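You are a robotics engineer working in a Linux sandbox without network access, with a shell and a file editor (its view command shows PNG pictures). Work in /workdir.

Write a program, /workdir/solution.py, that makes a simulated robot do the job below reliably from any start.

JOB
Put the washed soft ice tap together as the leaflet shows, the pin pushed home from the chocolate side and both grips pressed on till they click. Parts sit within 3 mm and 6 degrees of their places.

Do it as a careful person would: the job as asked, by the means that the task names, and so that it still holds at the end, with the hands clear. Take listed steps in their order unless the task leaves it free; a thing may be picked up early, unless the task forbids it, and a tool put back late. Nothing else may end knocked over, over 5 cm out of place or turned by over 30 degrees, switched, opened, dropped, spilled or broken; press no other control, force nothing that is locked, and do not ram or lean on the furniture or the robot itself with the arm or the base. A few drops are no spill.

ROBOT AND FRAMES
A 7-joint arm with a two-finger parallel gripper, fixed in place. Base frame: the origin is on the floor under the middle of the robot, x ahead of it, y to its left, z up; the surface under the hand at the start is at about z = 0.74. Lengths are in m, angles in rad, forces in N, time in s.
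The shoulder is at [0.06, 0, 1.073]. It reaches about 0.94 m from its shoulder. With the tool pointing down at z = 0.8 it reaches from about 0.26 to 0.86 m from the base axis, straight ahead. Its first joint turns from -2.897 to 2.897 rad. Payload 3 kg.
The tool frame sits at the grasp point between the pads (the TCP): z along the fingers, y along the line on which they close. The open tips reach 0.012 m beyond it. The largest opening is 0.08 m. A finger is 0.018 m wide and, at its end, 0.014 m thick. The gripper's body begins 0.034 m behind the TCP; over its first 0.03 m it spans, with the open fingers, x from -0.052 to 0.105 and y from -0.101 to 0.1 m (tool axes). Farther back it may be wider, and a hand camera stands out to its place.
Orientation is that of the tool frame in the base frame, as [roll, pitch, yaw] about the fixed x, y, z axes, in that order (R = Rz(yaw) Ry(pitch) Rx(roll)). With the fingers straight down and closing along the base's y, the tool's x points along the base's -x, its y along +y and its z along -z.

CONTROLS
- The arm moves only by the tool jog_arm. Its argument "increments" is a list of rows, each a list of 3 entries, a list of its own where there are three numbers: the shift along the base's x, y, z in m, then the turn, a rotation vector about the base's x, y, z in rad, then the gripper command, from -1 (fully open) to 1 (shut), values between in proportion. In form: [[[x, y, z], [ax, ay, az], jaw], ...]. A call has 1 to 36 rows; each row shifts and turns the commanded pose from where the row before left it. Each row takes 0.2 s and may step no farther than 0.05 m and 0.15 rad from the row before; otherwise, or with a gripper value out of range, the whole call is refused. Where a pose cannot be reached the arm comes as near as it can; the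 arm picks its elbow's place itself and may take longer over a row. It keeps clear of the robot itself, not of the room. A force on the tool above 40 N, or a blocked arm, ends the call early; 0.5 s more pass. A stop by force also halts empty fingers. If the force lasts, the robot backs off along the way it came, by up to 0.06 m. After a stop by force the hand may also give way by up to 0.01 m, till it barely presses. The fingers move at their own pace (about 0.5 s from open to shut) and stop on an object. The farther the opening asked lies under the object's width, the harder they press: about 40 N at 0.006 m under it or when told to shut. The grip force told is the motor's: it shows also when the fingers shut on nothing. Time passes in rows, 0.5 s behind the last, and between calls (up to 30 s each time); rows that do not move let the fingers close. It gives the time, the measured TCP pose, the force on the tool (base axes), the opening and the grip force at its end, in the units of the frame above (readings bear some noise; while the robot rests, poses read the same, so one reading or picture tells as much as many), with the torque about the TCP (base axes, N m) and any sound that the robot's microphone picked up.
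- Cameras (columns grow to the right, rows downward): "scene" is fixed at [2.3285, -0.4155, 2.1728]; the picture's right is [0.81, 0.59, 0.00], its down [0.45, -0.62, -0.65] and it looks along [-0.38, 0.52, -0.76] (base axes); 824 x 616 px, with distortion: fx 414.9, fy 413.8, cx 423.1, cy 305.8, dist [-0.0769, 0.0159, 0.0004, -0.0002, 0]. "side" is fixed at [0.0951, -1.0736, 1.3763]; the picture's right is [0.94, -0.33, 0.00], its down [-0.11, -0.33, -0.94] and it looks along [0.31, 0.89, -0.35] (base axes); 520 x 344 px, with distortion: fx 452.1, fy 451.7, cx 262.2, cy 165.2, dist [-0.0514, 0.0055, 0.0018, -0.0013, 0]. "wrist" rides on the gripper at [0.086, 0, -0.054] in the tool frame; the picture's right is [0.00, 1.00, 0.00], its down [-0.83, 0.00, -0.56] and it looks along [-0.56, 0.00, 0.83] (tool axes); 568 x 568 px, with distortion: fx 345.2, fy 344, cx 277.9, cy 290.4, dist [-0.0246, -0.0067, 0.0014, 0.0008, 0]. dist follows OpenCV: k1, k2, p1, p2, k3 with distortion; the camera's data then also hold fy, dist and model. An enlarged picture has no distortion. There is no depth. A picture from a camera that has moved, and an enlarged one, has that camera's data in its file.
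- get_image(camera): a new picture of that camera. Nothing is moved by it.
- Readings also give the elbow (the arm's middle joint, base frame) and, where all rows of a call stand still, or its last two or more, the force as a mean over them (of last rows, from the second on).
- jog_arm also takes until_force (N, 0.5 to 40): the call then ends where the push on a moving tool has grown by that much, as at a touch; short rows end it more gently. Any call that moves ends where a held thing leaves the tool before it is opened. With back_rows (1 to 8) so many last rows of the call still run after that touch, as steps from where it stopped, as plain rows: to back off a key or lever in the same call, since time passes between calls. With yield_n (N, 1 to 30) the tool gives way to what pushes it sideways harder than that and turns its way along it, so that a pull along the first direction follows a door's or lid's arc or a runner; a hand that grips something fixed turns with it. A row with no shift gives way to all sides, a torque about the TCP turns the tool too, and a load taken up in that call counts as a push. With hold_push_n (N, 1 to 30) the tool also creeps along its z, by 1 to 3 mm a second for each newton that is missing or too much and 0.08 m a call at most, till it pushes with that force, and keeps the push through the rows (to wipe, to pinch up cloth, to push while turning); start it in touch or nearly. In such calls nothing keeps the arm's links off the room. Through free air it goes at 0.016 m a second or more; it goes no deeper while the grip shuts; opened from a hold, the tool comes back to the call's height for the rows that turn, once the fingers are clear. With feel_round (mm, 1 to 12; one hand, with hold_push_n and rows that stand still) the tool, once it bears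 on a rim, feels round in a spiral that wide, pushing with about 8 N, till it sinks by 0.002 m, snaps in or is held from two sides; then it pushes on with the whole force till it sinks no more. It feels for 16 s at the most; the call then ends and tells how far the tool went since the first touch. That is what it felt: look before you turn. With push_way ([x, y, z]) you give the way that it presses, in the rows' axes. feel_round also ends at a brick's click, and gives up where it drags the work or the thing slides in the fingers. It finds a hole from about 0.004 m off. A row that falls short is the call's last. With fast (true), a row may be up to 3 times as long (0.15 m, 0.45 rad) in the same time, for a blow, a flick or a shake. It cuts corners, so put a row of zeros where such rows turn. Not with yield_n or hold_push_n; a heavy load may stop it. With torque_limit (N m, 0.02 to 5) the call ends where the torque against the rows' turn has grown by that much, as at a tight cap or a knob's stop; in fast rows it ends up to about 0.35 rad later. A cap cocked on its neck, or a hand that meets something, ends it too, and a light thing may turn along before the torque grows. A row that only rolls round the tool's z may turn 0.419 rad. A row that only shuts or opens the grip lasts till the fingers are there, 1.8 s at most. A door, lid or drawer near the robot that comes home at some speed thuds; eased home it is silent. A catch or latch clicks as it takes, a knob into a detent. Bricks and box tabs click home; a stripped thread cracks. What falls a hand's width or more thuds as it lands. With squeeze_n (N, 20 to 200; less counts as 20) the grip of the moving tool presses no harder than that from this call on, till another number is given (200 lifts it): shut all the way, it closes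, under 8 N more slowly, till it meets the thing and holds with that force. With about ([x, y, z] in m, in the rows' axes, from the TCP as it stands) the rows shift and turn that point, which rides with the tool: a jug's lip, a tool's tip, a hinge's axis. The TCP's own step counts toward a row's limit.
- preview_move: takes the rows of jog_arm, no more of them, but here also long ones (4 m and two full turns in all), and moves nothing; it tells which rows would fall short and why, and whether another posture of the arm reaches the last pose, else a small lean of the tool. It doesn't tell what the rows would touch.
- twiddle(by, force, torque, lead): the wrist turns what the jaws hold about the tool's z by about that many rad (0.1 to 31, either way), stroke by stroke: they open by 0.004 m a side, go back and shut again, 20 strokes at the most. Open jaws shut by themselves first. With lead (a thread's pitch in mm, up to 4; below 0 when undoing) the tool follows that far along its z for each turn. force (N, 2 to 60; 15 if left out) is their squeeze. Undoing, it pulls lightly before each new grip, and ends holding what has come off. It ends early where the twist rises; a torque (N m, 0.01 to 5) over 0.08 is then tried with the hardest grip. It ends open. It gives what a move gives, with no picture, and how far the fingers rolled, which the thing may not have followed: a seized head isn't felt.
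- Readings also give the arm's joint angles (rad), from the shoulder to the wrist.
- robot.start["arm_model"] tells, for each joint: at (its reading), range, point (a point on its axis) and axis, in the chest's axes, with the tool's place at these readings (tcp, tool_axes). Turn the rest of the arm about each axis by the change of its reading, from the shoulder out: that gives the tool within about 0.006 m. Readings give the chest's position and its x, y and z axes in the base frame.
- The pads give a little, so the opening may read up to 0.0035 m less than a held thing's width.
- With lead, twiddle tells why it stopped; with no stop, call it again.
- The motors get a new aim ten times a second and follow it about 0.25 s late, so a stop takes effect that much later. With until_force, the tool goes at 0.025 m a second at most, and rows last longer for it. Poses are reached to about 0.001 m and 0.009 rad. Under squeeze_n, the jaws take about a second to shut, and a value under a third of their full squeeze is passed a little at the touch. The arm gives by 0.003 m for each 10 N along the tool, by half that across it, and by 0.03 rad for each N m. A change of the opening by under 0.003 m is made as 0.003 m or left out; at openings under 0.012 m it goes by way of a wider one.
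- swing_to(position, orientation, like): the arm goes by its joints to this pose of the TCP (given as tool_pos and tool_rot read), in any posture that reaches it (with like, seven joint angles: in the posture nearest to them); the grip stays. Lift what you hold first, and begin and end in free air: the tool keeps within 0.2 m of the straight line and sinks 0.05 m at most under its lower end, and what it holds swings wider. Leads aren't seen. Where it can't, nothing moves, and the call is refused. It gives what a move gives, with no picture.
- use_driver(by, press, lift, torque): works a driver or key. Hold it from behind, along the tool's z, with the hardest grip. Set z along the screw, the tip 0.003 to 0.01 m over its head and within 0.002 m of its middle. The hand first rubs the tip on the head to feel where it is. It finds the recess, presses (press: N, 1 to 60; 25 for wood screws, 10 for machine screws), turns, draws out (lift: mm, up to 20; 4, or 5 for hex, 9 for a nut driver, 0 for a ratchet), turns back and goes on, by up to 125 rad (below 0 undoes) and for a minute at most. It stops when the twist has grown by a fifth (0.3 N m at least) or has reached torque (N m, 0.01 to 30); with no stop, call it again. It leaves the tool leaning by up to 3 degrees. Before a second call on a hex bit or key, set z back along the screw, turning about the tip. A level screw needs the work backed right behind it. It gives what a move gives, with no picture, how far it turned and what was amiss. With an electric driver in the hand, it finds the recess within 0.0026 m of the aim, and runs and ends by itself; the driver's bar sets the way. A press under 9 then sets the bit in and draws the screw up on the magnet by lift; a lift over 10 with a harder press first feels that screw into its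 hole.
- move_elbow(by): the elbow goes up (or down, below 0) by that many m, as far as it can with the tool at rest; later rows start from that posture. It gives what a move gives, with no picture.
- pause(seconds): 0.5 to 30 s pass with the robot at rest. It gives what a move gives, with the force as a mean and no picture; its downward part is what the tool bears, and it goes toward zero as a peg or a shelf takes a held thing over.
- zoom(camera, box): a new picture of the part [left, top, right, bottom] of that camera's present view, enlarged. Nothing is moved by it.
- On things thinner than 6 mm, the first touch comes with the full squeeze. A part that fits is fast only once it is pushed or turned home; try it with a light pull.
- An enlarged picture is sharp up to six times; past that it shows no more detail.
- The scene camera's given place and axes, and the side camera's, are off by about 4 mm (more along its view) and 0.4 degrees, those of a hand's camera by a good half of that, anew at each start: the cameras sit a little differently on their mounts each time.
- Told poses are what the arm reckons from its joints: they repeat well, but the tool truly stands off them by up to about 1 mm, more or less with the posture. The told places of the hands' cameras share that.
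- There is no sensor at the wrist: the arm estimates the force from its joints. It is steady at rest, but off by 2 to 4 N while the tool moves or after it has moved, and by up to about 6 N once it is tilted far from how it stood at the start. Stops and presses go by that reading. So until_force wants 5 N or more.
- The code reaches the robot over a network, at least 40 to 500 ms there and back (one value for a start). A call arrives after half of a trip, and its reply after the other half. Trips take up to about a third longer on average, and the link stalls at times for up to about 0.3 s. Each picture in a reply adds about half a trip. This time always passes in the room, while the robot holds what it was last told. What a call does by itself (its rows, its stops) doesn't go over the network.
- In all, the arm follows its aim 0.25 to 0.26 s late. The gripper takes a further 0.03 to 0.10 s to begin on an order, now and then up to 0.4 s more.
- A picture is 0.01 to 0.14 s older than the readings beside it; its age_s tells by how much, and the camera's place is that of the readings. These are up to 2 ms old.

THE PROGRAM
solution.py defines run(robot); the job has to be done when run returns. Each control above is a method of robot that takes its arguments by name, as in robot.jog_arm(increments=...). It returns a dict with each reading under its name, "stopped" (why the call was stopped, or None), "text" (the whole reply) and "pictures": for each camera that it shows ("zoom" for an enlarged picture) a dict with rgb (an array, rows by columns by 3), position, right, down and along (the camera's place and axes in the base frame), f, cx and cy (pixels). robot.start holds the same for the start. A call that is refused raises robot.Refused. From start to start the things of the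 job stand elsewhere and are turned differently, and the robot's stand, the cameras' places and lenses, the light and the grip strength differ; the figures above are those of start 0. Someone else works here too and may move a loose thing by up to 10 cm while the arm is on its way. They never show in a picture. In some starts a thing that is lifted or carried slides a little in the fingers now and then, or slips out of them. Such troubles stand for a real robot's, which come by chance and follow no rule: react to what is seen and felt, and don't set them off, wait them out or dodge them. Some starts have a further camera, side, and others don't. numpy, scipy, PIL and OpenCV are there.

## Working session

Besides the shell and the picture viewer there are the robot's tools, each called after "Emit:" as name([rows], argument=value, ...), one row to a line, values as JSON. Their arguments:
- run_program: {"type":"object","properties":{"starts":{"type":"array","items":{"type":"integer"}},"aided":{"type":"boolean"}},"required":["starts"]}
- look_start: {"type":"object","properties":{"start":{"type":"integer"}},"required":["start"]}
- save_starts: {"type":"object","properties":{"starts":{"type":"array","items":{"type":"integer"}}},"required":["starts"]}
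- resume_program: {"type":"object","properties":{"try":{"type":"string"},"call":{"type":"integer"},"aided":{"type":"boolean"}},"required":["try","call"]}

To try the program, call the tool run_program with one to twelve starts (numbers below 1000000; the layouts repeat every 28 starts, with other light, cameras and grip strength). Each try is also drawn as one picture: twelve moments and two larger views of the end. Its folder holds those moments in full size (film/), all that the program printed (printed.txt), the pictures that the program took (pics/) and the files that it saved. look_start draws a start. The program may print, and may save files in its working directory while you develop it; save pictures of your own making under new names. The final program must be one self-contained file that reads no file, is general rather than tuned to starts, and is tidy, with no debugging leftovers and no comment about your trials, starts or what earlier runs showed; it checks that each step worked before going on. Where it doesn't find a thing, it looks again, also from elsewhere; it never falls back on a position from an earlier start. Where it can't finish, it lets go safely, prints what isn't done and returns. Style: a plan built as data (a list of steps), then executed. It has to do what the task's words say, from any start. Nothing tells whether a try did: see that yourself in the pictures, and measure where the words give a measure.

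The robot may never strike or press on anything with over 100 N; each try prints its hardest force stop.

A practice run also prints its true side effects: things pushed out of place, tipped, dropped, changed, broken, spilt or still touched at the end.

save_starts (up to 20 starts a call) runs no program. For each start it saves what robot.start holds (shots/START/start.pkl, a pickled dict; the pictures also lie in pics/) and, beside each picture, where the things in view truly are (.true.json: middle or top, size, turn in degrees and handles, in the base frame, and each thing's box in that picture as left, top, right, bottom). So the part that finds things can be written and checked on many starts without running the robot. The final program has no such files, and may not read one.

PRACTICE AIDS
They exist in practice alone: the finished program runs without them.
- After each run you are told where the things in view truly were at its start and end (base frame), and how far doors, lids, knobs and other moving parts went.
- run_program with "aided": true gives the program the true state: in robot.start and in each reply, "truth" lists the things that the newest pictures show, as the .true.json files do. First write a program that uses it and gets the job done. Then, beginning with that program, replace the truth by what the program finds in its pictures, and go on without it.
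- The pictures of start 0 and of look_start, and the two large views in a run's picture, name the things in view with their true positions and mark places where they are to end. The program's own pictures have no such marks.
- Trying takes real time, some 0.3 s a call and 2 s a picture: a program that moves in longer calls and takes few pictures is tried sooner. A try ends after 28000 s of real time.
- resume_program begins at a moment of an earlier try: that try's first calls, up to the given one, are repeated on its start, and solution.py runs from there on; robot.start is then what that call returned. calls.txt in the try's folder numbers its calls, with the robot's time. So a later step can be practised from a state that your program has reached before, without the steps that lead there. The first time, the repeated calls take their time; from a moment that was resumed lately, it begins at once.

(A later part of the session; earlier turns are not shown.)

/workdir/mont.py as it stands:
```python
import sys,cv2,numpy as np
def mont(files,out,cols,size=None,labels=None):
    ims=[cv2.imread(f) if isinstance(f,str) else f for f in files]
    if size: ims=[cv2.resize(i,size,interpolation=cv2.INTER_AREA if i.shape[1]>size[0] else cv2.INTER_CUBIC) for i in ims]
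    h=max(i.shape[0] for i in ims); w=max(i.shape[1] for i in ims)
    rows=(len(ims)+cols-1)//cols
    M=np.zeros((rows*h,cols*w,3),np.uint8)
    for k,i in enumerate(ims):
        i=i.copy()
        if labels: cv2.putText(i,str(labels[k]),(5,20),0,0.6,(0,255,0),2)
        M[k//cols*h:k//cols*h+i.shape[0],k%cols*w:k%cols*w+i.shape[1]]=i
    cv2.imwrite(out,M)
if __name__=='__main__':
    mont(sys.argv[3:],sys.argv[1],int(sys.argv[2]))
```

```bash
cd /workdir && grep -v "^   [0-9]" runs/021_start18/log.txt | grep -v "^AWK\|^  awk" | cut -c1-170 | head -130
```

```text
SURVEY cpu1
MEASURE_BLOCK cpu5
FIND_PARTS cpu8
EXAMINE grip [201. 770. 763.] cpu20
  fit recognise q0.97 at[200.6 772.2 763.2] tilt0 d[-0.8 -0.9  0.1][ 0.1 -0.1 -0.1] true[ 0.4 -0.2  0.8]
  fit recognise q0.91 at[200.6 772.3 763.1] tilt0 d[-0.7 -0.8 -0. ][ 0.  -0.2 -0.2] true[ 0.4 -0.3  0.9]
EXAMINE grip [185. 718. 763.] cpu20
  fit recognise q0.92 at[182.9 719.2 763.1] tilt0 d[0.5 1.1 0. ][ 0.2 -0.4  0.1] true[ 0.1 -0.2  0.9]
  fit recognise q0.94 at[183.  719.2 763.3] tilt0 d[0.6 1.1 0.2][ 0.  -0.1  0.3] true[ 0.  -0.2  0.7]
EXAMINE vanilla lever [509. 546. 788.] cpu21
  fit recognise q0.94 at[509.1 546.2 788.5] tilt0 d[-0.2  0.1  0.2][-0.   0.2  2. ] true[-0.1 -0.2  0.5]
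  fit recognise q0.88 at[509.6 546.2 789.1] tilt0 d[0.2 0.1 0.8][ 0.1 -0.1  1.9] true[-0.6 -0.2 -0.1]
EXAMINE pin [481. 434. 756.] cpu21
  fit recognise q0.81 at[478.4 437.  756.4] tilt90 d[ 0.  -0.1  0.5][2.  1.7 1.2] true[ 0.6 -1.   5.6]
  fit recognise q0.79 at[479.3 436.3 761.1] tilt90 d[ 0.9 -0.8 -0.2][ 0.1 -0.3  1. ] true[-0.3 -0.3  0.9]
EXAMINE valve [ 81. 726. 751.] cpu22
  fit recognise q0.93 at[ 82.2 728.  751.3] tilt90 d[ 0.8 -1.1  0. ][0.8 1.  0.1] true[-0.2 -0.   0.7]
  fit recognise q0.88 at[ 82.1 728.3 751.1] tilt90 d[ 0.8 -0.8 -0.2][-1.3 -1.2  0.3] true[-0.1 -0.3  0.9]
EXAMINE chocolate lever [413. 542. 778.] cpu23
  fit recognise q0.81 at[411.6 545.5 777.8] tilt0 d[-1.8  0.4 -0.5][ 0.1 -0.1 -3.1] true[ 0.4 -0.5  1.2]
  fit recognise q0.80 at[412.2 544.9 778.5] tilt0 d[-1.2 -0.3  0.3][-0.5 -0.   4.2] true[-0.2  0.1  0.5]
EXAMINE valve [ 93. 850. 751.] cpu25
  fit recognise q0.91 at[ 96.9 847.1 751.4] tilt90 d[ 0.5 -0.   0.1][-0.1 -0.  -0.2] true[ 0.1 -0.1  0.6]
  fit recognise q0.86 at[ 96.8 847.6 750.8] tilt90 d[ 0.4  0.5 -0.5][ 0.8 -0.4 -0.1] true[ 0.2 -0.6  1.2]
DRAW_NEAR cpu25
  fit check_block q0.90 at[409.4 722.5 799.3] tilt0 d[ 0.1  0.4 -0. ][-0. -0. -0.] true[-0.4 -0.5  0.7]
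CLOSE_ON 0.022 0.003 cpu29
  close_on -> True
MEASURE_BLOCK cpu29
  draw_near -> True
PICK drop a valve into the vanilla bore cpu32
GRASP grasp z[ 0.87  0.   -0.5 ] p[-6.  0. 76.] c0.3 reach z[ 0.37  0.34 -0.87] c0.5 o40 cpu33
  fit grasp q0.90 at[ 82.3 728.2 751.1] tilt90 d[ 0.2 -0.1  0.1][-0.   0.3 -0.1] true[-0.3 -0.2  0.9]
CLOSE_ON 0.024 0.003 cpu33
  close_on -> True
  fit check_hold q0.94 at[ 82.6 728.6 795.6] tilt90 d[ 0.2  0.3 -0.6][-0.  -0.   0.4] true[-0.6  0.4  1.4]
  fit check_hold q0.94 at[ 82.6 728.6 795.6] tilt90 d[ 0.2  0.3 -0.6][ 0.  -0.1  0.4] true[-0.6  0.4  1.4]
PUT drop a valve into the vanilla bore cpu33
  fit check_hold q0.90 at[420.6 659.8 906.2] tilt0 d[ 0.1 -0.2 -0.2][ 0.1 -0.2 -0. ] true[ 0.4 -0.8 -0.2]
  fit check_hold q0.89 at[420.6 659.8 906.2] tilt0 d[ 0.1 -0.2 -0.2][ 0.2 -0.2 -0. ] true[ 0.4 -0.8 -0.2]
INSERT drop a valve into the vanilla bore 0.0 0.032 cpu33
  fit check_block q0.86 at[409.1 688.6 799.4] tilt0 d[0.1 0.8 0.4][-0.  -0.  -0.1] true[-0.1 -1.6  0.6]
PRESS drop a valve into the vanilla bore 0.0 cpu33
  press -> -0.0003530003841157424
IS_HOME drop a valve into the vanilla bore cpu33
  fit check_block q0.87 at[409.  688.  799.2] tilt0 d[-0.  -0.7 -0.2][0.  0.  0.3] true[-0.  -1.   0.8]
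  fit is_home q0.82 at[420.8 660.  826.1] tilt0 d[-0.2  0.3  0. ][-0.2 -0.1  0. ] true[ 0.2 -0.   0.9]
  is_home -> True
PICK drop a valve into the chocolate bore cpu34
GRASP grasp z[-0.87  0.    0.5 ] p[ 6.  0. 32.] c0.8 reach z[-0.35  0.37 -0.86] c0.8 o40 cpu34
  fit grasp q0.89 at[ 96.6 847.6 751. ] tilt90 d[-0.2  0.   0.2][-0.3 -0.1 -0.1] true[ 0.4 -0.6  1. ]
CLOSE_ON 0.024 0.003 cpu34
  close_on -> True
  fit check_hold q0.89 at[ 96.3 847.8 795.9] tilt90 d[ 0.5  0.2 -0. ][ 0.  -0.  -0.1] true[-0.3 -0.8  1.1]
  fit check_hold q0.89 at[ 96.3 847.8 795.9] tilt90 d[ 0.5  0.2 -0. ][ 0.  -0.1 -0.1] true[-0.3 -0.8  1.1]
PUT drop a valve into the chocolate bore cpu34
  fit check_hold q0.93 at[255.5 404.4 781.1] tilt90 d[0.1 0.  0.1][ 0.  -0.1  0.1] true[ 0.5 -0.4  0.9]
  fit check_hold q0.93 at[255.5 404.4 781.1] tilt90 d[0.1 0.  0.1][ 0.  -0.1  0.1] true[ 0.5 -0.4  0.9]
SET_DOWN 0.032 cpu35
EXAMINE valve [256. 405. 751.] cpu35
  fit recognise q0.90 at[256.2 404.8 751. ] tilt90 d[ 0.2 -0.2  0.1][-0.2 -0.  -3.2] true[-0.2  0.2  1. ]
  fit recognise q0.88 at[256.1 405.  751.1] tilt90 d[ 0.1 -0.   0.2][ 0.1  0.  -3.1] true[-0.1 -0.   0.9]
PICK drop a valve into the chocolate bore cpu36
GRASP grasp z[ 0.71  0.   -0.71] p[-5.  0. 77.] c0.3 reach z[ 0.67  0.24 -0.71] c0.7 o40 cpu36
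  fit grasp q0.96 at[256.7 405.  750.9] tilt90 d[ 0.6 -0.1 -0.2][ 0.   0.2 -0.1] true[-0.7  0.   1.1]
CLOSE_ON 0.024 0.003 cpu36
  close_on -> True
  fit check_hold q0.90 at[256.6 405.  796.3] tilt90 d[0.1 0.3 0.2][ 0.  -0.   0.4] true[-0.6 -0.   0.7]
  fit check_hold q0.90 at[256.6 405.  796.3] tilt90 d[0.1 0.3 0.2][ 0.  -0.   0.4] true[-0.6 -0.   0.7]
PUT drop a valve into the chocolate bore cpu36
  fit check_hold q0.86 at[380.7 700.  906.6] tilt3 d[0.6 1.8 0.2][ 2.  -1.2  0. ] true[-0.7 -1.   0.4]
  fit check_hold q0.86 at[380.7 699.9 906.6] tilt3 d[0.6 1.8 0.2][ 2.3 -1.4  0. ] true[-0.7 -0.9  0.4]
INSERT drop a valve into the chocolate bore 0.0 0.032 cpu37
  fit check_block q0.87 at[409.2 688.4 799.3] tilt0 d[0.1 0.5 0.2][ 0.  -0.  -0.3] true[-0.2 -1.4  0.7]
PRESS drop a valve into the chocolate bore 0.0 cpu37
  press -> 0.00035171222416949244
IS_HOME drop a valve into the chocolate bore cpu37
  fit check_block q0.91 at[409.  687.9 799.2] tilt0 d[-0.2 -0.5 -0.1][ 0.  -0.   0.2] true[ 0.  -0.9  0.8]
  fit is_home q0.75 at[380.2 698.2 826.5] tilt0 d[ 0.2  0.2 -0.1][-0.2 -0.1  0. ] true[-0.2 -0.2  0.5]
  is_home -> True
PICK slide the vanilla lever onto its valve cpu37
GRASP grasp z[ 0.   -0.26 -0.97] p[ 0.  1. 50.] c0.0 reach z[ 0.26 -0.02 -0.97] c0.0 o30 cpu37
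  fit grasp q0.95 at[509.  546.6 788.7] tilt1 d[-0.6  0.5 -0.4][-0.3 -0.4 -0. ] true[ 0.  -0.6  0.3]
CLOSE_ON 0.014 0.003 cpu38
  close_on -> True
  fit check_hold q0.91 at[509.2 546.6 833.2] tilt1 d[ 0.3  0.2 -0.5][-0.  -0.1  0.1] true[-0.2 -0.6  0.8]
  fit check_hold q0.92 at[509.9 546.5 833.3] tilt1 d[ 1.1  0.2 -0.4][0.1 1.4 0. ] true[-0.9 -0.5  0.7]
PUT slide the vanilla lever onto its valve cpu38
  fit check_hold q0.91 at[479.7 722.7 877.6] tilt0 d[0.3 0.3 0.1][-0.1  0.   0.1] true[ 0.3 -0.7  1.4]
  fit check_hold q0.91 at[479.9 723.  877.7] tilt1 d[0.6 0.6 0.2][-0.7  0.6  0.1] true[ 0.1 -1.   1.3]
INSERT slide the vanilla lever onto its valve 0.0 0.022 cpu38
  fit check_block q0.91 at[409.  688.2 798.9] tilt0 d[ 0.1  0.2 -0.3][-0. -0. -0.] true[-0.  -1.2  1.1]
PRESS slide the vanilla lever onto its valve 0.0 cpu38
  press -> -0.00040117648372041853
IS_HOME slide the vanilla lever onto its valve cpu38
  fit check_block q0.89 at[408.8 687.8 798.9] tilt0 d[-0.3 -0.3 -0. ][-0.  0. -0.] true[ 0.2 -0.8  1.1]
  fit is_home q0.86 at[432.6 672.7 875.7] tilt0 d[-0.3 -0.  -0.3][-0.2 -0.  -0.3] true[ 0.4 -0.7  1.3]
  is_home -> True
PICK slide the chocolate lever onto its valve cpu38
GRASP grasp z[ 0. -0. -1.] p[ 0.  0. 50.] c0.0 reach z[ 0.   -0.01 -1.  ] c0.0 o30 cpu41
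  fit grasp q0.92 at[412.2 545.2 778.3] tilt0 d[ 0.   0.3 -0.3][ 0.2 -0.1  0.1] true[-0.2 -0.2  0.7]
CLOSE_ON 0.014 0.003 cpu41
  close_on -> True
  fit check_hold q0.90 at[412.  545.1 823. ] tilt1 d[ 0.4 -0.  -0.1][-0.3  0.1  0. ] true[-0.  -0.1  1. ]
  fit check_hold q0.90 at[412.6 544.7 822.7] tilt1 d[ 0.9 -0.5 -0.4][ 0.3  0.8 -0. ] true[-0.6  0.3  1.3]
PUT slide the chocolate lever onto its valve cpu41
  fit check_hold q0.93 at[256.5 405.5 808.2] tilt0 d[ 0.5  0.3 -0.2][ 0.  -0.1  0. ] true[-0.5 -0.5  0.8]
  fit check_hold q0.93 at[257.  406.1 807.8] tilt1 d[ 1.   0.8 -0.6][-0.9  0.8 -0. ] true[-1.  -1.1  1.2]
SET_DOWN 0.022 cpu41
EXAMINE chocolate lever [256. 405. 778.] cpu41
  fit recognise q0.93 at[256.2 404.7 776.8] tilt0 d[ 0.2 -0.4 -1.1][-0.4  0.2  1.3] true[-0.2 -0.7  2.2]
  fit recognise q0.89 at[255.7 403.9 778. ] tilt0 d[-0.3 -1.1  0. ][ 0.2 -0.2  1.2] true[0.3 0.1 1. ]
PICK slide the chocolate lever onto its valve cpu42
GRASP grasp z[ 0.   -0.5  -0.87] p[ 0.  1. 50.] c0.0 reach z[ 0.35  0.36 -0.86] c0.1 o30 cpu42
  fit grasp q0.89 at[255.6 403.6 777.9] tilt0 d[-0.  -0.4 -0.1][-0.2  0.3  0.2] true[0.4 0.4 1.1]
CLOSE_ON 0.014 0.003 cpu42
  close_on -> True
  fit check_hold q0.91 at[255.5 403.5 821.9] tilt1 d[ 0.2 -0.  -0.3][0.1 0.4 0. ] true[-0.5  0.5  1.1]
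  fit check_hold q0.91 at[255.3 403.5 821.6] tilt0 d[ 0.1 -0.1 -0.6][ 0.1  0.3 -0.1] true[-0.3  0.5  1.4]
PUT slide the chocolate lever onto its valve cpu42
  fit check_hold q0.92 at[438.4 760.2 877.6] tilt0 d[ 0.  -0.  -0.1][ 0.  -0.2 -0.1] true[-0.4 -0.2  1.4]
  fit check_hold q0.92 at[438.2 760.1 877. ] tilt0 d[-0.1 -0.2 -0.7][ 0.1 -0.3 -0.1] true[-0.2 -0.1  2. ]
INSERT slide the chocolate lever onto its valve 0.0 0.022 cpu43
  fit check_block q0.86 at[409.3 688.  798.9] tilt0 d[0.5 0.2 0. ][ 0.  -0.  -0.1] true[-0.3 -1.   1.1]
PRESS slide the chocolate lever onto its valve 0.0 cpu43
  press -> -9.569995070755881e-05
IS_HOME slide the chocolate lever onto its valve cpu43
  fit check_block q0.86 at[409.3 688.4 798.8] tilt0 d[ 0.   0.3 -0.1][0.  0.  0.1] true[-0.3 -1.4  1.2]
  fit is_home q0.83 at[392.4 711.2 875.7] tilt0 d[-0.2 -0.3 -0.2][-0.2  0.4 -0.1] true[ 0.6 -0.2  1.3]
  is_home -> True
```

```bash
cd /workdir && grep -v "^   [0-9]" runs/021_start18/log.txt | grep -v "^AWK\|^  awk" | cut -c1-150 | sed -n 131,185p; grep -c REFUSED runs/021*/log.txt; grep -n "check_block\|^INSERT" runs/021_start0/log.txt | cut -c1-110 | sed -n 12,40p; ls runs/021_start18/pics | tail -42 | grep png | tr '\n' ' '
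```

```text
PICK push the pin home from the chocolate side cpu43
GRASP grasp z[-0.97  0.    0.26] p[  4.   0. -17.] c0.4 reach z[-0.16  0.2  -0.97] c0.4 o34 cpu45
  fit grasp q0.88 at[479.1 436.4 761. ] tilt90 d[-0.1  0.  -0.1][0.2 0.1 0.3] true[-0.1 -0.4  1. ]
CLOSE_ON 0.018 0.003 cpu45
  close_on -> True
  fit check_hold q0.80 at[479.1 436.3 806.5] tilt90 d[-0.1  0.  -0. ][ 0.  -0.   0.3] true[-0.1 -0.3  0.5]
  fit check_hold q0.76 at[479.4 436.2 806.4] tilt89 d[ 0.1 -0.  -0.1][0.3 0.2 0.1] true[-0.4 -0.2  0.6]
PUT push the pin home from the chocolate side cpu45
  fit check_hold q0.91 at[329.8 793.6 847.7] tilt90 d[ 0.2  0.7 -0.1][-0.  -0.   0.4] true[ 0.2 -0.6  1.3]
  fit check_hold q0.95 at[329.8 795.2 846.2] tilt90 d[ 0.2  2.4 -1.6][0.3 0.3 0.8] true[ 0.2 -2.2  2.8]
INSERT push the pin home from the chocolate side 0.0 0.026 cpu46
  fit check_block q0.00 at[409.3 688.4 798.8] tilt0 d[0. 0. 0.][0. 0. 0.] true[-0.3 -1.4  1.2]
TROUBLE in insert: the tap block is no longer where it was
TROUBLE in put: the tap block is no longer where it was
RECOVER cpu46
SURVEY cpu46
MEASURE_BLOCK cpu50
FIND_PARTS cpu54
PUT push the pin home from the chocolate side cpu54
  fit check_hold q0.87 at[329.7 792.3 847.6] tilt91 d[ 0.3  0.  -1.7][0.8 0.9 0.4] true[ 0.3  0.7 -0.6]
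  fit check_hold q0.94 at[330.1 794.5 845.1] tilt93 d[ 0.7  2.2 -4.1][2.  2.2 1.8] true[-0.1 -1.5  1.9]
INSERT push the pin home from the chocolate side 0.0 0.026 cpu54
  fit check_block q0.00 at[408.8 687.8 799.5] tilt0 d[0. 0. 0.][0. 0. 0.] true[ 0.2 -0.8  0.5]
TROUBLE in insert: the tap block is no longer where it was
TROUBLE in put: the tap block is no longer where it was
RECOVER cpu54
SURVEY cpu54
MEASURE_BLOCK cpu59
FIND_PARTS cpu63
PUT push the pin home from the chocolate side cpu63
  fit check_hold q0.43 at[329.4 791.6 847.2] tilt90 d[ 0.3  0.  -0.1][0. 0. 0.] true[ 4.6  6.4 -6.2]
  fit check_hold q0.92 at[334.9 800.7 839. ] tilt97 d[ 5.8  9.1 -8.3][4.9 5.1 8.4] true[-0.9 -2.7  2. ]
INSERT push the pin home from the chocolate side 0.0 0.026 cpu63
  fit check_block q0.00 at[408.9 687.7 798.5] tilt0 d[0. 0. 0.][0. 0. 0.] true[ 0.1 -0.7  1.5]
TROUBLE in insert: the tap block is no longer where it was
TROUBLE in put: the tap block is no longer where it was
RECOVER cpu63
SURVEY cpu63
MEASURE_BLOCK cpu68
FIND_PARTS cpu71
PUT push the pin home from the chocolate side cpu71
  fit check_hold q0.64 at[330.  792.1 847.2] tilt90 d[ 0.7  0.  -0.6][0.2 0.2 0.1] true[ 3.   3.9 -2.2]
  fit check_hold q0.86 at[334.4 798.1 843.2] tilt94 d[ 5.1  6.1 -4.7][2.8 3.  7.3] true[-1.4 -2.1  1.8]
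INSERT push the pin home from the chocolate side 0.0 0.026 cpu72
  fit check_block q1.00 at[409.8 688.1 798.8] tilt0 d[0.9 0.2 0. ][ 0.  -0.  -0.2] true[-0.8 -1.1  1.2]
PRESS push the pin home from the chocolate side 0.0 cpu72
  press -> 0.1083319052974103
  fit check_hold q0.83 at[338.1 789.2 845.2] tilt92 d[-0.1 -0.3 -0.3][ 0.1  0.1 -0. ] true[-1.1 -2.2  1.8]
  fit check_hold q0.85 at[337.9 788.9 845.4] tilt92 d[-0.3 -0.7 -0. ][ 0.   0.1 -0.1] true[-0.9 -1.9  1.6]
PRESS push the pin home from the chocolate side 0.0 cpu72
  press -> 0.10774003982044761
  fit check_hold q0.80 at[337.5 788.7 845.5] tilt92 d[ 0.3  0.4 -0. ][0.1 0.  0.4] true[-1.5 -1.7  1.5]
  fit check_hold q0.86 at[337.3 788.4 845.7] tilt92 d[0.1 0.1 0.2][-0.  -0.1  0.1] true[-1.3 -1.4  1.3]
PRESS push the pin home from the chocolate side 0.0 cpu72
  press -> 0.1078661641361552
runs/021_start0/log.txt:0
runs/021_start18/log.txt:0
183:  fit check_block q0.91 at[642.4 143.1 800.1] tilt0 d[-0.3 -0.   0.3][0. 0. 0.] true[-0.4 -0.1 -0.1]
203:INSERT push the pin home from the chocolate side 0.0 0.026 cpu33
204:  fit check_block q0.00 at[642.4 143.1 800.1] tilt0 d[0. 0. 0.][0. 0. 0.] true[-0.4 -0.1 -0.1]
226:INSERT push the pin home from the chocolate side 0.0 0.026 cpu44
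227:  fit check_block q0.00 at[642.5 143.  800.3] tilt0 d[0. 0. 0.][0. 0. 0.] true[-0.5  0.  -0.3]
249:INSERT push the pin home from the chocolate side 0.0 0.026 cpu55
250:  fit check_block q0.00 at[642.5 143.  800. ] tilt0 d[0. 0. 0.][0. 0. 0.] true[-0.5  0.   0. ]
273:INSERT push the pin home from the chocolate side 0.0 0.026 cpu66
274:  fit check_block q0.00 at[642.6 143.  800.4] tilt0 d[0. 0. 0.][0. 0. 0.] true[-0.6  0.  -0.4]
297:INSERT push the pin home from the chocolate side 0.0 0.026 cpu76
298:  fit check_block q0.99 at[642.3 143.2 800. ] tilt0 d[-0.2  0.3 -0. ][-0.  -0.   0.3] true[-0.3 -0.2  0. ]
311:  fit check_block q0.92 at[642.6 143.  800.1] tilt0 d[ 0.2 -0.2  0.1][ 0.   0.  -0.5] true[-0.6  1.  -0.1]
362:INSERT press a grip onto the vanilla lever 0.0 0.032 cpu93
363:  fit check_block q0.94 at[643.  143.8 800.3] tilt0 d[0.4 0.8 0.2][ 0.  -0.   0.1] true[-1.   0.2 -0.3]
374:  fit check_block q0.83 at[642.9 142.7 800.5] tilt0 d[-0.1 -1.1  0.2][ 0.  0. -0.] true[-0.9  1.3 -0.5]
422:INSERT press a grip onto the chocolate lever 0.0 0.032 cpu102
423:  fit check_block q0.85 at[642.4 142.9 800.3] tilt0 d[-0.5  0.2 -0.2][-0.   0.   0.1] true[-0.4  1.1 -0.3]
433:  fit check_block q0.81 at[642.6 142.9 800.3] tilt0 d[ 0.2 -0.1  0. ][-0.   0.  -0.1] true[-0.6  1.1 -0.3]
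438:  fit check_block q0.89 at[642.5 142.9 800.1] tilt0 d[-0.1  0.  -0.2][-0.  -0.   0.2] true[-0.5  1.1 -0.1]
443:  fit check_block q0.90 at[642.3 143.  800.3] tilt0 d[-0.2  0.1  0.2][ 0.   0.  -0.3] true[-0.3  1.  -0.3]
404_zoom.png 406_zoom.png 408_zoom.png 412_zoom.png 413_zoom.png 416_wrist.png 418_wrist.png 420_wrist.png 422_wrist.png 424_zoom.png 426_zoom.png 428_zoom.png 430_zoom.png 433_zoom.png 436_zoom.png 437_zoom.png 440_wrist.png 442_zoom.png 448_zoom.png 450_zoom.png 452_wrist.png 
```

```bash
cd /workdir && grep -n "" runs/021_start18/log.txt | awk -F: '/check_block q1.00/{f=1} f&&n<34{print; n++}' | cut -c1-200
```

```text
378:  fit check_block q1.00 at[409.8 688.1 798.8] tilt0 d[0.9 0.2 0. ][ 0.  -0.  -0.2] true[-0.8 -1.1  1.2]
379:   267 554s jog_a 3 {'until_force': 10} p[282.7 827.9 850.9] F[-0.6  0.3  2.9] w16.7 g40  
380:PRESS push the pin home from the chocolate side 0.0 cpu72
381:   268 558s jog_a 36 {'until_force': 8} p[288.2 821.4 851.9] F[-2.6  0.5  3. ] w16.7 g40 stopped in row 16: the force on the tool changed by as much as was asked; the commanded pose now lies on th
382:   269 559s jog_a 1  p[287.9 820.2 852.4] F[-0.3  0.5  2.8] w16.7 g40  
383:  press -> 0.1083319052974103
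384:   270 560s jog_a 2  p[285.5 825.2 851.4] F[-0.5  0.   2.1] w16.7 g40  
385:  fit check_hold q0.83 at[338.1 789.2 845.2] tilt92 d[-0.1 -0.3 -0.3][ 0.1  0.1 -0. ] true[-1.1 -2.2  1.8]
386:  fit check_hold q0.85 at[337.9 788.9 845.4] tilt92 d[-0.3 -0.7 -0. ][ 0.   0.1 -0.1] true[-0.9 -1.9  1.6]
387:   272 561s jog_a 1 {'until_force': 10} p[284.4 824.6 851. ] F[-1.6  0.2  2.3] w16.7 g40  
388:PRESS push the pin home from the chocolate side 0.0 cpu72
389:   273 564s jog_a 36 {'until_force': 8} p[287.6 820.9 852.4] F[-2.8  0.2  2. ] w16.7 g40 stopped in row 11: the force on the tool changed by as much as was asked; the commanded pose now lies on th
390:   274 565s jog_a 1  p[287.4 819.  851.4] F[-1.2 -0.4  3.4] w16.7 g41  
391:  press -> 0.10774003982044761
392:   275 566s jog_a 2  p[284.8 824.5 851.7] F[-2.8  1.1  3.8] w16.7 g40  
393:  fit check_hold q0.80 at[337.5 788.7 845.5] tilt92 d[ 0.3  0.4 -0. ][0.1 0.  0.4] true[-1.5 -1.7  1.5]
394:  fit check_hold q0.86 at[337.3 788.4 845.7] tilt92 d[0.1 0.1 0.2][-0.  -0.1  0.1] true[-1.3 -1.4  1.3]
395:   277 567s jog_a 1 {'until_force': 10} p[286.2 826.5 851.6] F[-0.5  0.8  3.9] w16.7 g40  
396:PRESS push the pin home from the chocolate side 0.0 cpu72
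397:   278 570s jog_a 36 {'until_force': 8} p[289.3 822.5 852.5] F[-2.3 -0.4  2.2] w16.7 g40 stopped in row 11: the force on the tool changed by as much as was asked; the commanded pose now lies on th
398:   279 571s jog_a 1  p[289.3 821.2 851.9] F[-1.6 -0.2  1.4] w16.7 g40  
399:  press -> 0.1078661641361552
400:   280 572s jog_a 2  p[285.8 826.6 851.6] F[0.2 1.1 1.4] w16.7 g40  
401:  fit check_hold q0.80 at[338.8 790.6 845.5] tilt92 d[ 0.4  0.  -0.3][0.1 0.1 0.1] true[-1.8 -2.6  1.5]
402:  fit check_hold q0.84 at[338.5 790.  845.9] tilt92 d[ 0.  -0.6  0.2][-0.2 -0.2 -0.5] true[-1.5 -2.   1.1]
403:   282 573s jog_a 1 {'until_force': 10} p[284.8 826.3 852.7] F[0.  0.1 1.9] w16.7 g40  
404:PRESS push the pin home from the chocolate side 0.0 cpu73
405:   283 576s jog_a 36 {'until_force': 8} p[288.2 821.2 853.3] F[-1.   0.   3.3] w16.7 g41 stopped in row 12: the force on the tool changed by as much as was asked; the commanded pose now lies on th
406:   284 577s jog_a 1  p[287.3 819.5 854. ] F[-0.1  0.7  2.3] w16.7 g40  
407:  press -> 0.10781701176793855
408:   285 579s jog_a 3  p[285.1 825.5 852.3] F[-1.4  1.3  3.6] w16.7 g40  
409:  fit check_hold q0.63 at[337.5 788.8 846.2] tilt92 d[-0.4 -0.4 -0.2][ 0.   0.1 -0.3] true[-1.5 -1.8  2.8]
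410:  fit check_hold q0.65 at[337.3 788.5 846.4] tilt92 d[-0.6 -0.7  0.1][ 0.1  0.2 -0. ] true[-1.3 -1.5  2.6]
411:   287 580s jog_a 1 {'until_force': 10} p[285.6 825.7 849.8] F[-0.6  0.5  2.1] w16.7 g41  
```

View /workdir/runs/021_start18/film.png

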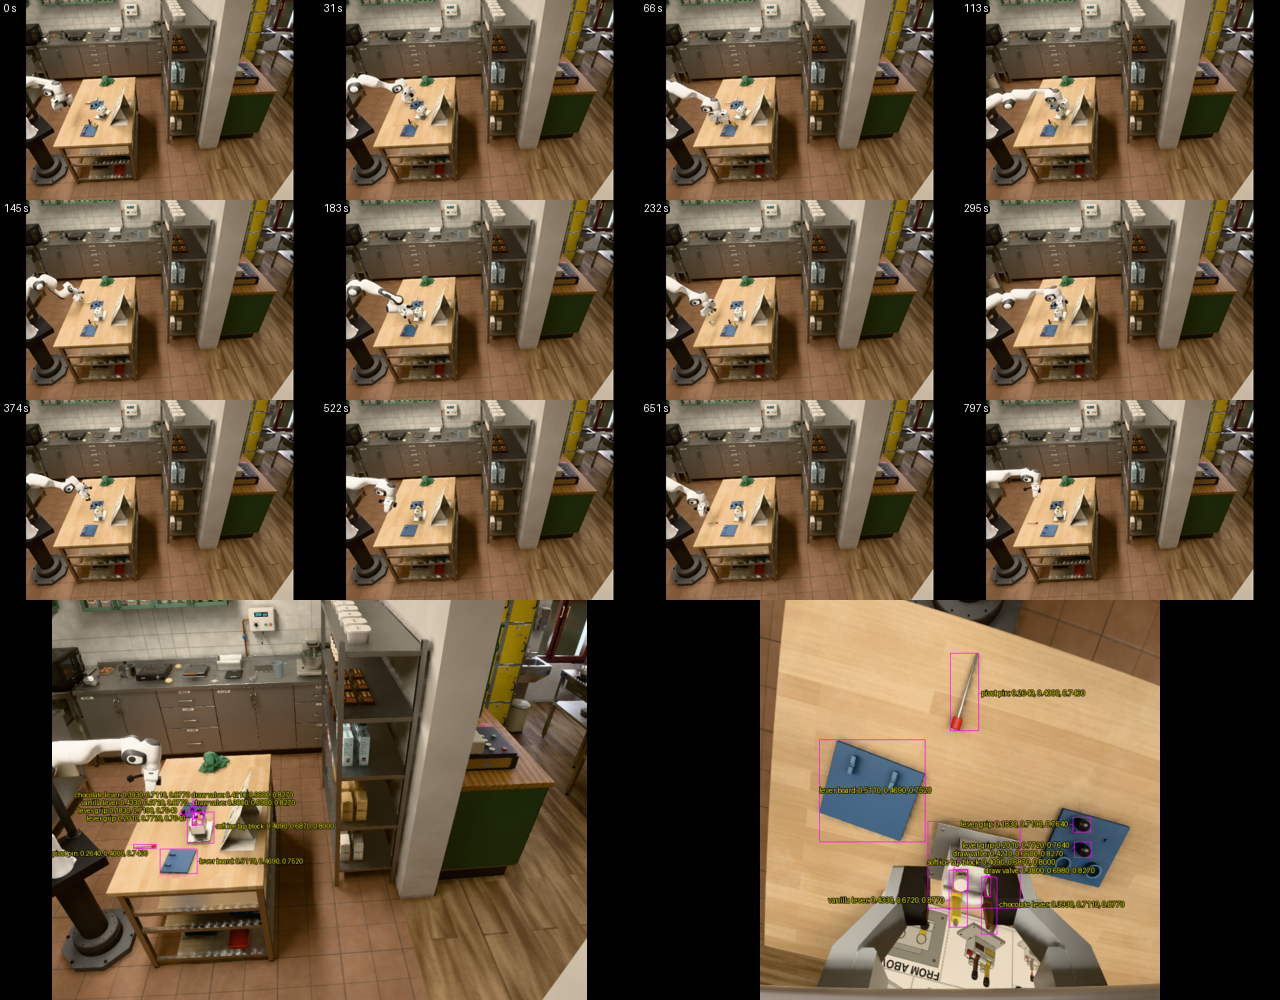

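```bash
cd /workdir && grep -m1 "row's line" runs/021_start18/log.txt | cut -c90-500; grep "check_hold" runs/021_start0/log.txt | sed -n 17,30p | cut -c1-130; grep -A1 "^PICK push" runs/021_start0/log.txt | cut -c1-130; grep -A4 "^PRESS press a grip" runs/021_start0/log.txt | cut -c1-260
```

```text
topped in row 16: the force on the tool changed by as much as was asked; the commanded pose now lies on the row's line, as far along as the tool got {'stopped in row 16': "the force on the tool changed by as much as was asked; the commanded pose now lies on the row's line, as far along as the tool got"}
  fit check_hold q0.88 at[551.1 -81.  806.7] tilt90 d[ 0.5 -0.2  0.3][ 0.2 -0.  -0.4] true[-0.1  1.   0.3]
  fit check_hold q0.90 at[551.1 -81.5 805.9] tilt90 d[ 0.5 -0.7 -0.4][ 0.  -0.  -0.4] true[-0.1  1.5  1.1]
  fit check_hold q0.91 at[512.8 121.6 848.6] tilt90 d[ 0.1 -0.3 -0.9][-0.1  0.4 -0.3] true[0.2 1.4 1.4]
  fit check_hold q0.93 at[512.4 120.7 847.5] tilt91 d[-0.4 -1.1 -2. ][-0.2  0.7 -0.5] true[0.6 2.3 2.5]
  fit check_hold q0.91 at[512.8 121.7 849. ] tilt90 d[-0.7 -0.1 -0.6][-0.1  0.4  0. ] true[0.2 1.3 1. ]
  fit check_hold q0.91 at[512.4 121.  848.1] tilt91 d[-1.1 -0.8 -1.5][-0.2  0.7 -0.1] true[0.6 2.  1.9]
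  fit check_hold q0.92 at[513.4 121.3 848.1] tilt91 d[ 0.6 -0.5 -1. ][-0.1  0.3 -0. ] true[-0.4  1.7  1.9]
  fit check_hold q0.91 at[513.1 120.8 847.4] tilt91 d[ 0.3 -1.  -1.6][-0.2  0.4 -0.1] true[-0.1  2.2  2.6]
  fit check_hold q0.94 at[512.9 121.5 849.6] tilt90 d[-0.6 -0.1 -0. ][-0.1  0.3  0.1] true[0.1 2.5 1.4]
  fit check_hold q0.94 at[512.9 121.3 849.3] tilt90 d[-0.6 -0.3 -0.3][-0.2  0.4 -0.1] true[0.1 2.7 1.7]
  fit check_hold q0.93 at[513.2 121.8 849.1] tilt90 d[ 0.1 -0.3 -0.8][-0.1  0.2 -0. ] true[-0.2  2.2  1.9]
  fit check_hold q0.93 at[512.8 121.3 848.4] tilt90 d[-0.3 -0.8 -1.5][-0.1  0.2 -0.1] true[0.2 2.7 2.6]
  fit check_hold q0.86 at[601.2 272.8 797. ] tilt87 d[-0.3  0.5 -0.5][0.  0.  0.1] true[-0.2  0.2 -0. ]
  fit check_hold q0.89 at[601.3 272.  796.1] tilt89 d[-0.3 -0.3 -1.5][1.4 0.1 0. ] true[-0.3  1.   0.9]
PICK push the pin home from the chocolate side cpu32
GRASP grasp z[-0.97  0.    0.26] p[  7.   0. -18.] c0.8 reach z[-0.    0.26 -0.97] c0.2 o34 cpu33
PRESS press a grip onto the vanilla lever 0.0 cpu93
   277 601s jog_a 29 {'until_force': 30} p[661.9 167.9 924.7] F[-4.5  1.5 20.7] w23.3 g40  {'heard': 'snap'}
   278 602s jog_a 1  p[662.  167.4 924.9] F[-3.5  0.9  1. ] w23.3 g40  
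  press -> -0.0020803660699886487
   279 603s jog_a 1  p[662.  167.5 924.8] F[-2.4  1.2 -3.4] w32.3 g0  
--
PRESS press a grip onto the chocolate lever 0.0 cpu102
   315 688s jog_a 29 {'until_force': 30} p[606.6 151.7 925.9] F[-2.5  2.4 21.5] w23.3 g40  {'heard': 'snap'}
   316 688s jog_a 1  p[606.6 151.5 926. ] F[-1.6  1.6  0.3] w23.3 g39  
  press -> -0.002561538002790255
   317 689s jog_a 1  p[606.3 151.5 924.4] F[-1.2  2.5 -1.6] w32.3 g0  
```

```bash
cd /workdir && grep -v "^   [0-9]" runs/021_start0/log.txt | awk '/^PRESS push/{f=1} f' | grep -v "check_block" | cut -c1-150
```

```text
PRESS push the pin home from the chocolate side 0.0 cpu76
  press -> 0.0006042416069086284
IS_HOME push the pin home from the chocolate side cpu76
  fit is_home q0.88 at[629.  161.2 849. ] tilt90 d[ 1.   0.3 -0.1][ 0.1 -0.3  0.1] true[-1.   0.8 -1. ]
  is_home -> True
PICK press a grip onto the vanilla lever cpu77
GRASP grasp z[1. 0. 0.] p[-4.  0. 17.] c0.3 reach z[ 0.   -0.05 -1.  ] c0.3 o40 cpu84
  fit grasp q0.93 at[601.3 272.  752. ] tilt87 d[0.3 0.1 0.2][-0.   0.   0.2] true[-0.3  0.   0. ]
CLOSE_ON 0.025 0.003 cpu85
  close_on -> True
  fit check_hold q0.86 at[601.2 272.8 797. ] tilt87 d[-0.3  0.5 -0.5][0.  0.  0.1] true[-0.2  0.2 -0. ]
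  fit check_hold q0.89 at[601.3 272.  796.1] tilt89 d[-0.3 -0.3 -1.5][1.4 0.1 0. ] true[-0.3  1.   0.9]
PUT press a grip onto the vanilla lever cpu85
  fit check_hold q0.94 at[406.9 217.6 782.2] tilt88 d[ 0.  -0.2  0.6][-0.1 -0.3  0. ] true[-0.9  0.4 -0.2]
  fit check_hold q0.94 at[407.  217.6 782.3] tilt88 d[ 0.1 -0.2  0.6][-0.1 -0.3  0. ] true[-1.   0.4 -0.3]
SET_DOWN 0.032 cpu86
EXAMINE grip [407. 218. 752.] cpu86
  fit recognise q0.92 at[408.1 221.5 751.8] tilt88 d[-2.1  0.5 -1.1][ 1.8 12.3 -2.7] true[-0.1  0.5  0.2]
  fit recognise q0.91 at[408.1 221.7 751.9] tilt87 d[ 0.9  0.7 -0.7][-1.8 -6.8 -2.9] true[-0.1  0.3  0.1]
PICK press a grip onto the vanilla lever cpu86
GRASP grasp z[ 0.87  0.   -0.5 ] p[-6.  0. 20.] c0.3 reach z[ 0.44 -0.09 -0.89] c0.4 o40 cpu92
  fit grasp q0.88 at[408.4 221.4 752. ] tilt87 d[ 0.3 -0.3  0.1][0.1 0.  0.2] true[-0.4  0.6  0. ]
CLOSE_ON 0.025 0.003 cpu92
  close_on -> True
  fit check_hold q0.83 at[408.7 221.2 797.7] tilt87 d[0.1 0.2 0.7][-0.  -0.2  0.2] true[-0.7  0.8  0.3]
  fit check_hold q0.84 at[408.8 221.3 797.9] tilt87 d[0.2 0.2 0.9][ 0.  -0.2  0.2] true[-0.8  0.7  0.1]
PUT press a grip onto the vanilla lever cpu93
  fit check_hold q0.91 at[662.7 172.2 955. ] tilt0 d[ 0.   0.  -0.1][-0.1 -0.1  0. ] true[-0.7  0.8  0. ]
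  fit check_hold q0.91 at[662.8 172.2 955. ] tilt0 d[ 0.   0.1 -0. ][-0.2 -0.1  0. ] true[-0.8  0.8  0. ]
INSERT press a grip onto the vanilla lever 0.0 0.032 cpu93
PRESS press a grip onto the vanilla lever 0.0 cpu93
  press -> -0.0020803660699886487
IS_HOME press a grip onto the vanilla lever cpu93
  fit is_home q0.94 at[662.6 171.8 918.9] tilt0 d[ 0.  -0.1 -1.5][-0.1 -0.1  0. ] true[0.4 1.2 1.1]
  is_home -> True
PICK press a grip onto the chocolate lever cpu94
GRASP grasp z[-0.5   0.    0.87] p[4. 0. 6.] c0.6 reach z[-0.17 -0.46 -0.87] c0.2 o40 cpu99
  fit grasp q0.91 at[470.6 371.5 754.3] tilt180 d[-0.1 -0.   0.1][-0.8  0.1  0.1] true[-0.6  0.5 -0.3]
CLOSE_ON 0.025 0.003 cpu99
  close_on -> True
  fit check_hold q0.74 at[470.7 371.9 800.4] tilt180 d[ 0.1 -0.1  0.4][-0.   0.1  0. ] true[-0.7  0.1 -0.4]
  fit check_hold q0.82 at[469.1 368.  799.7] tilt176 d[-1.5 -4.  -0.3][-4.   1.5 -0. ] true[0.9 4.  0.3]
PUT press a grip onto the chocolate lever cpu100
  fit check_hold q0.78 at[346.5 347.2 783.1] tilt103 d[-0.4  0.1 -0.1][ 0.  -0.2  0. ] true[-0.5 -0.2 -0.1]
  fit check_hold q0.82 at[346.6 347.2 781.4] tilt105 d[-0.3  0.  -1.9][ 0.2 -1.8  0. ] true[-0.6 -0.2  1.6]
SET_DOWN 0.032 cpu100
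EXAMINE grip [347. 347. 753.] cpu100
  fit recognise q0.93 at[352.2 347.  751.4] tilt87 d[-0.3 -0.1 -0.9][-0.7  2.6 -0.4] true[-1.2  0.   0.6]
  fit recognise q0.91 at[351.9 346.7 751.9] tilt87 d[-0.6 -0.3 -0.4][-1.   2.8 -0.8] true[-0.9  0.3  0.1]
PICK press a grip onto the chocolate lever cpu101
GRASP grasp z[ 0.71  0.   -0.71] p[-5.  0. 22.] c0.3 reach z[ 0.67  0.07 -0.74] c0.7 o40 cpu101
  fit grasp q0.95 at[352.4 346.4 752. ] tilt87 d[ 0.5 -0.3  0.1][-0.  -0.2  0.4] true[-1.4  0.6  0. ]
CLOSE_ON 0.025 0.003 cpu101
  close_on -> True
  fit check_hold q0.93 at[353.1 346.6 796.8] tilt88 d[ 0.6  0.4 -0.3][ 0.  -0.1  0.1] true[-1.1  0.4  0.2]
  fit check_hold q0.94 at[353.2 346.6 796.8] tilt88 d[ 0.6  0.4 -0.3][ 0.1 -0.3  0.1] true[-1.2  0.4  0.2]
PUT press a grip onto the chocolate lever cpu101
  fit check_hold q0.89 at[609.1 154.  955.8] tilt0 d[-0.2 -0.   0.2][-0.1  0.   0. ] true[-1.1  1.   0.2]
  fit check_hold q0.88 at[609.  153.9 955.7] tilt1 d[-0.4 -0.2  0.2][-0.3  0.3  0. ] true[-1.   1.1  0.3]
INSERT press a grip onto the chocolate lever 0.0 0.032 cpu102
PRESS press a grip onto the chocolate lever 0.0 cpu102
  press -> -0.002561538002790255
IS_HOME press a grip onto the chocolate lever cpu102
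  fit is_home q0.96 at[609.4 154.7 918.7] tilt0 d[ 0.1  0.3 -1.5][-0.3 -0.3  0. ] true[-0.4  0.3  1.3]
  is_home -> True
IS_HOME push the pin home from the chocolate side cpu102
  fit is_home q0.80 at[628.7 160.9 849. ] tilt89 d[ 0.2  0.1 -0.2][ 0.2 -0.6 -0.3] true[-0.7  1.1 -1. ]
  is_home -> True
IS_HOME press a grip onto the vanilla lever cpu102
  fit is_home q0.94 at[662.9 172.6 919. ] tilt0 d[ 0.7  0.3 -1.1][-0.1 -0.  -0. ] true[0.1 0.4 1. ]
  is_home -> True
```

```bash
cd /workdir && python3 - <<'E'
import glob,cv2
from mont import mont
f=sorted(glob.glob('runs/021_start0/pics/*.png'))[-6:]
print(f); mont([cv2.imread(x)[::-1,::-1].copy() for x in f],'v/b.png',3,size=(420,420))
E
```

```text
['runs/021_start0/pics/354_zoom.png', 'runs/021_start0/pics/357_zoom.png', 'runs/021_start0/pics/358_zoom.png', 'runs/021_start0/pics/365_zoom.png', 'runs/021_start0/pics/367_zoom.png', 'runs/021_start0/pics/369_zoom.png']
```

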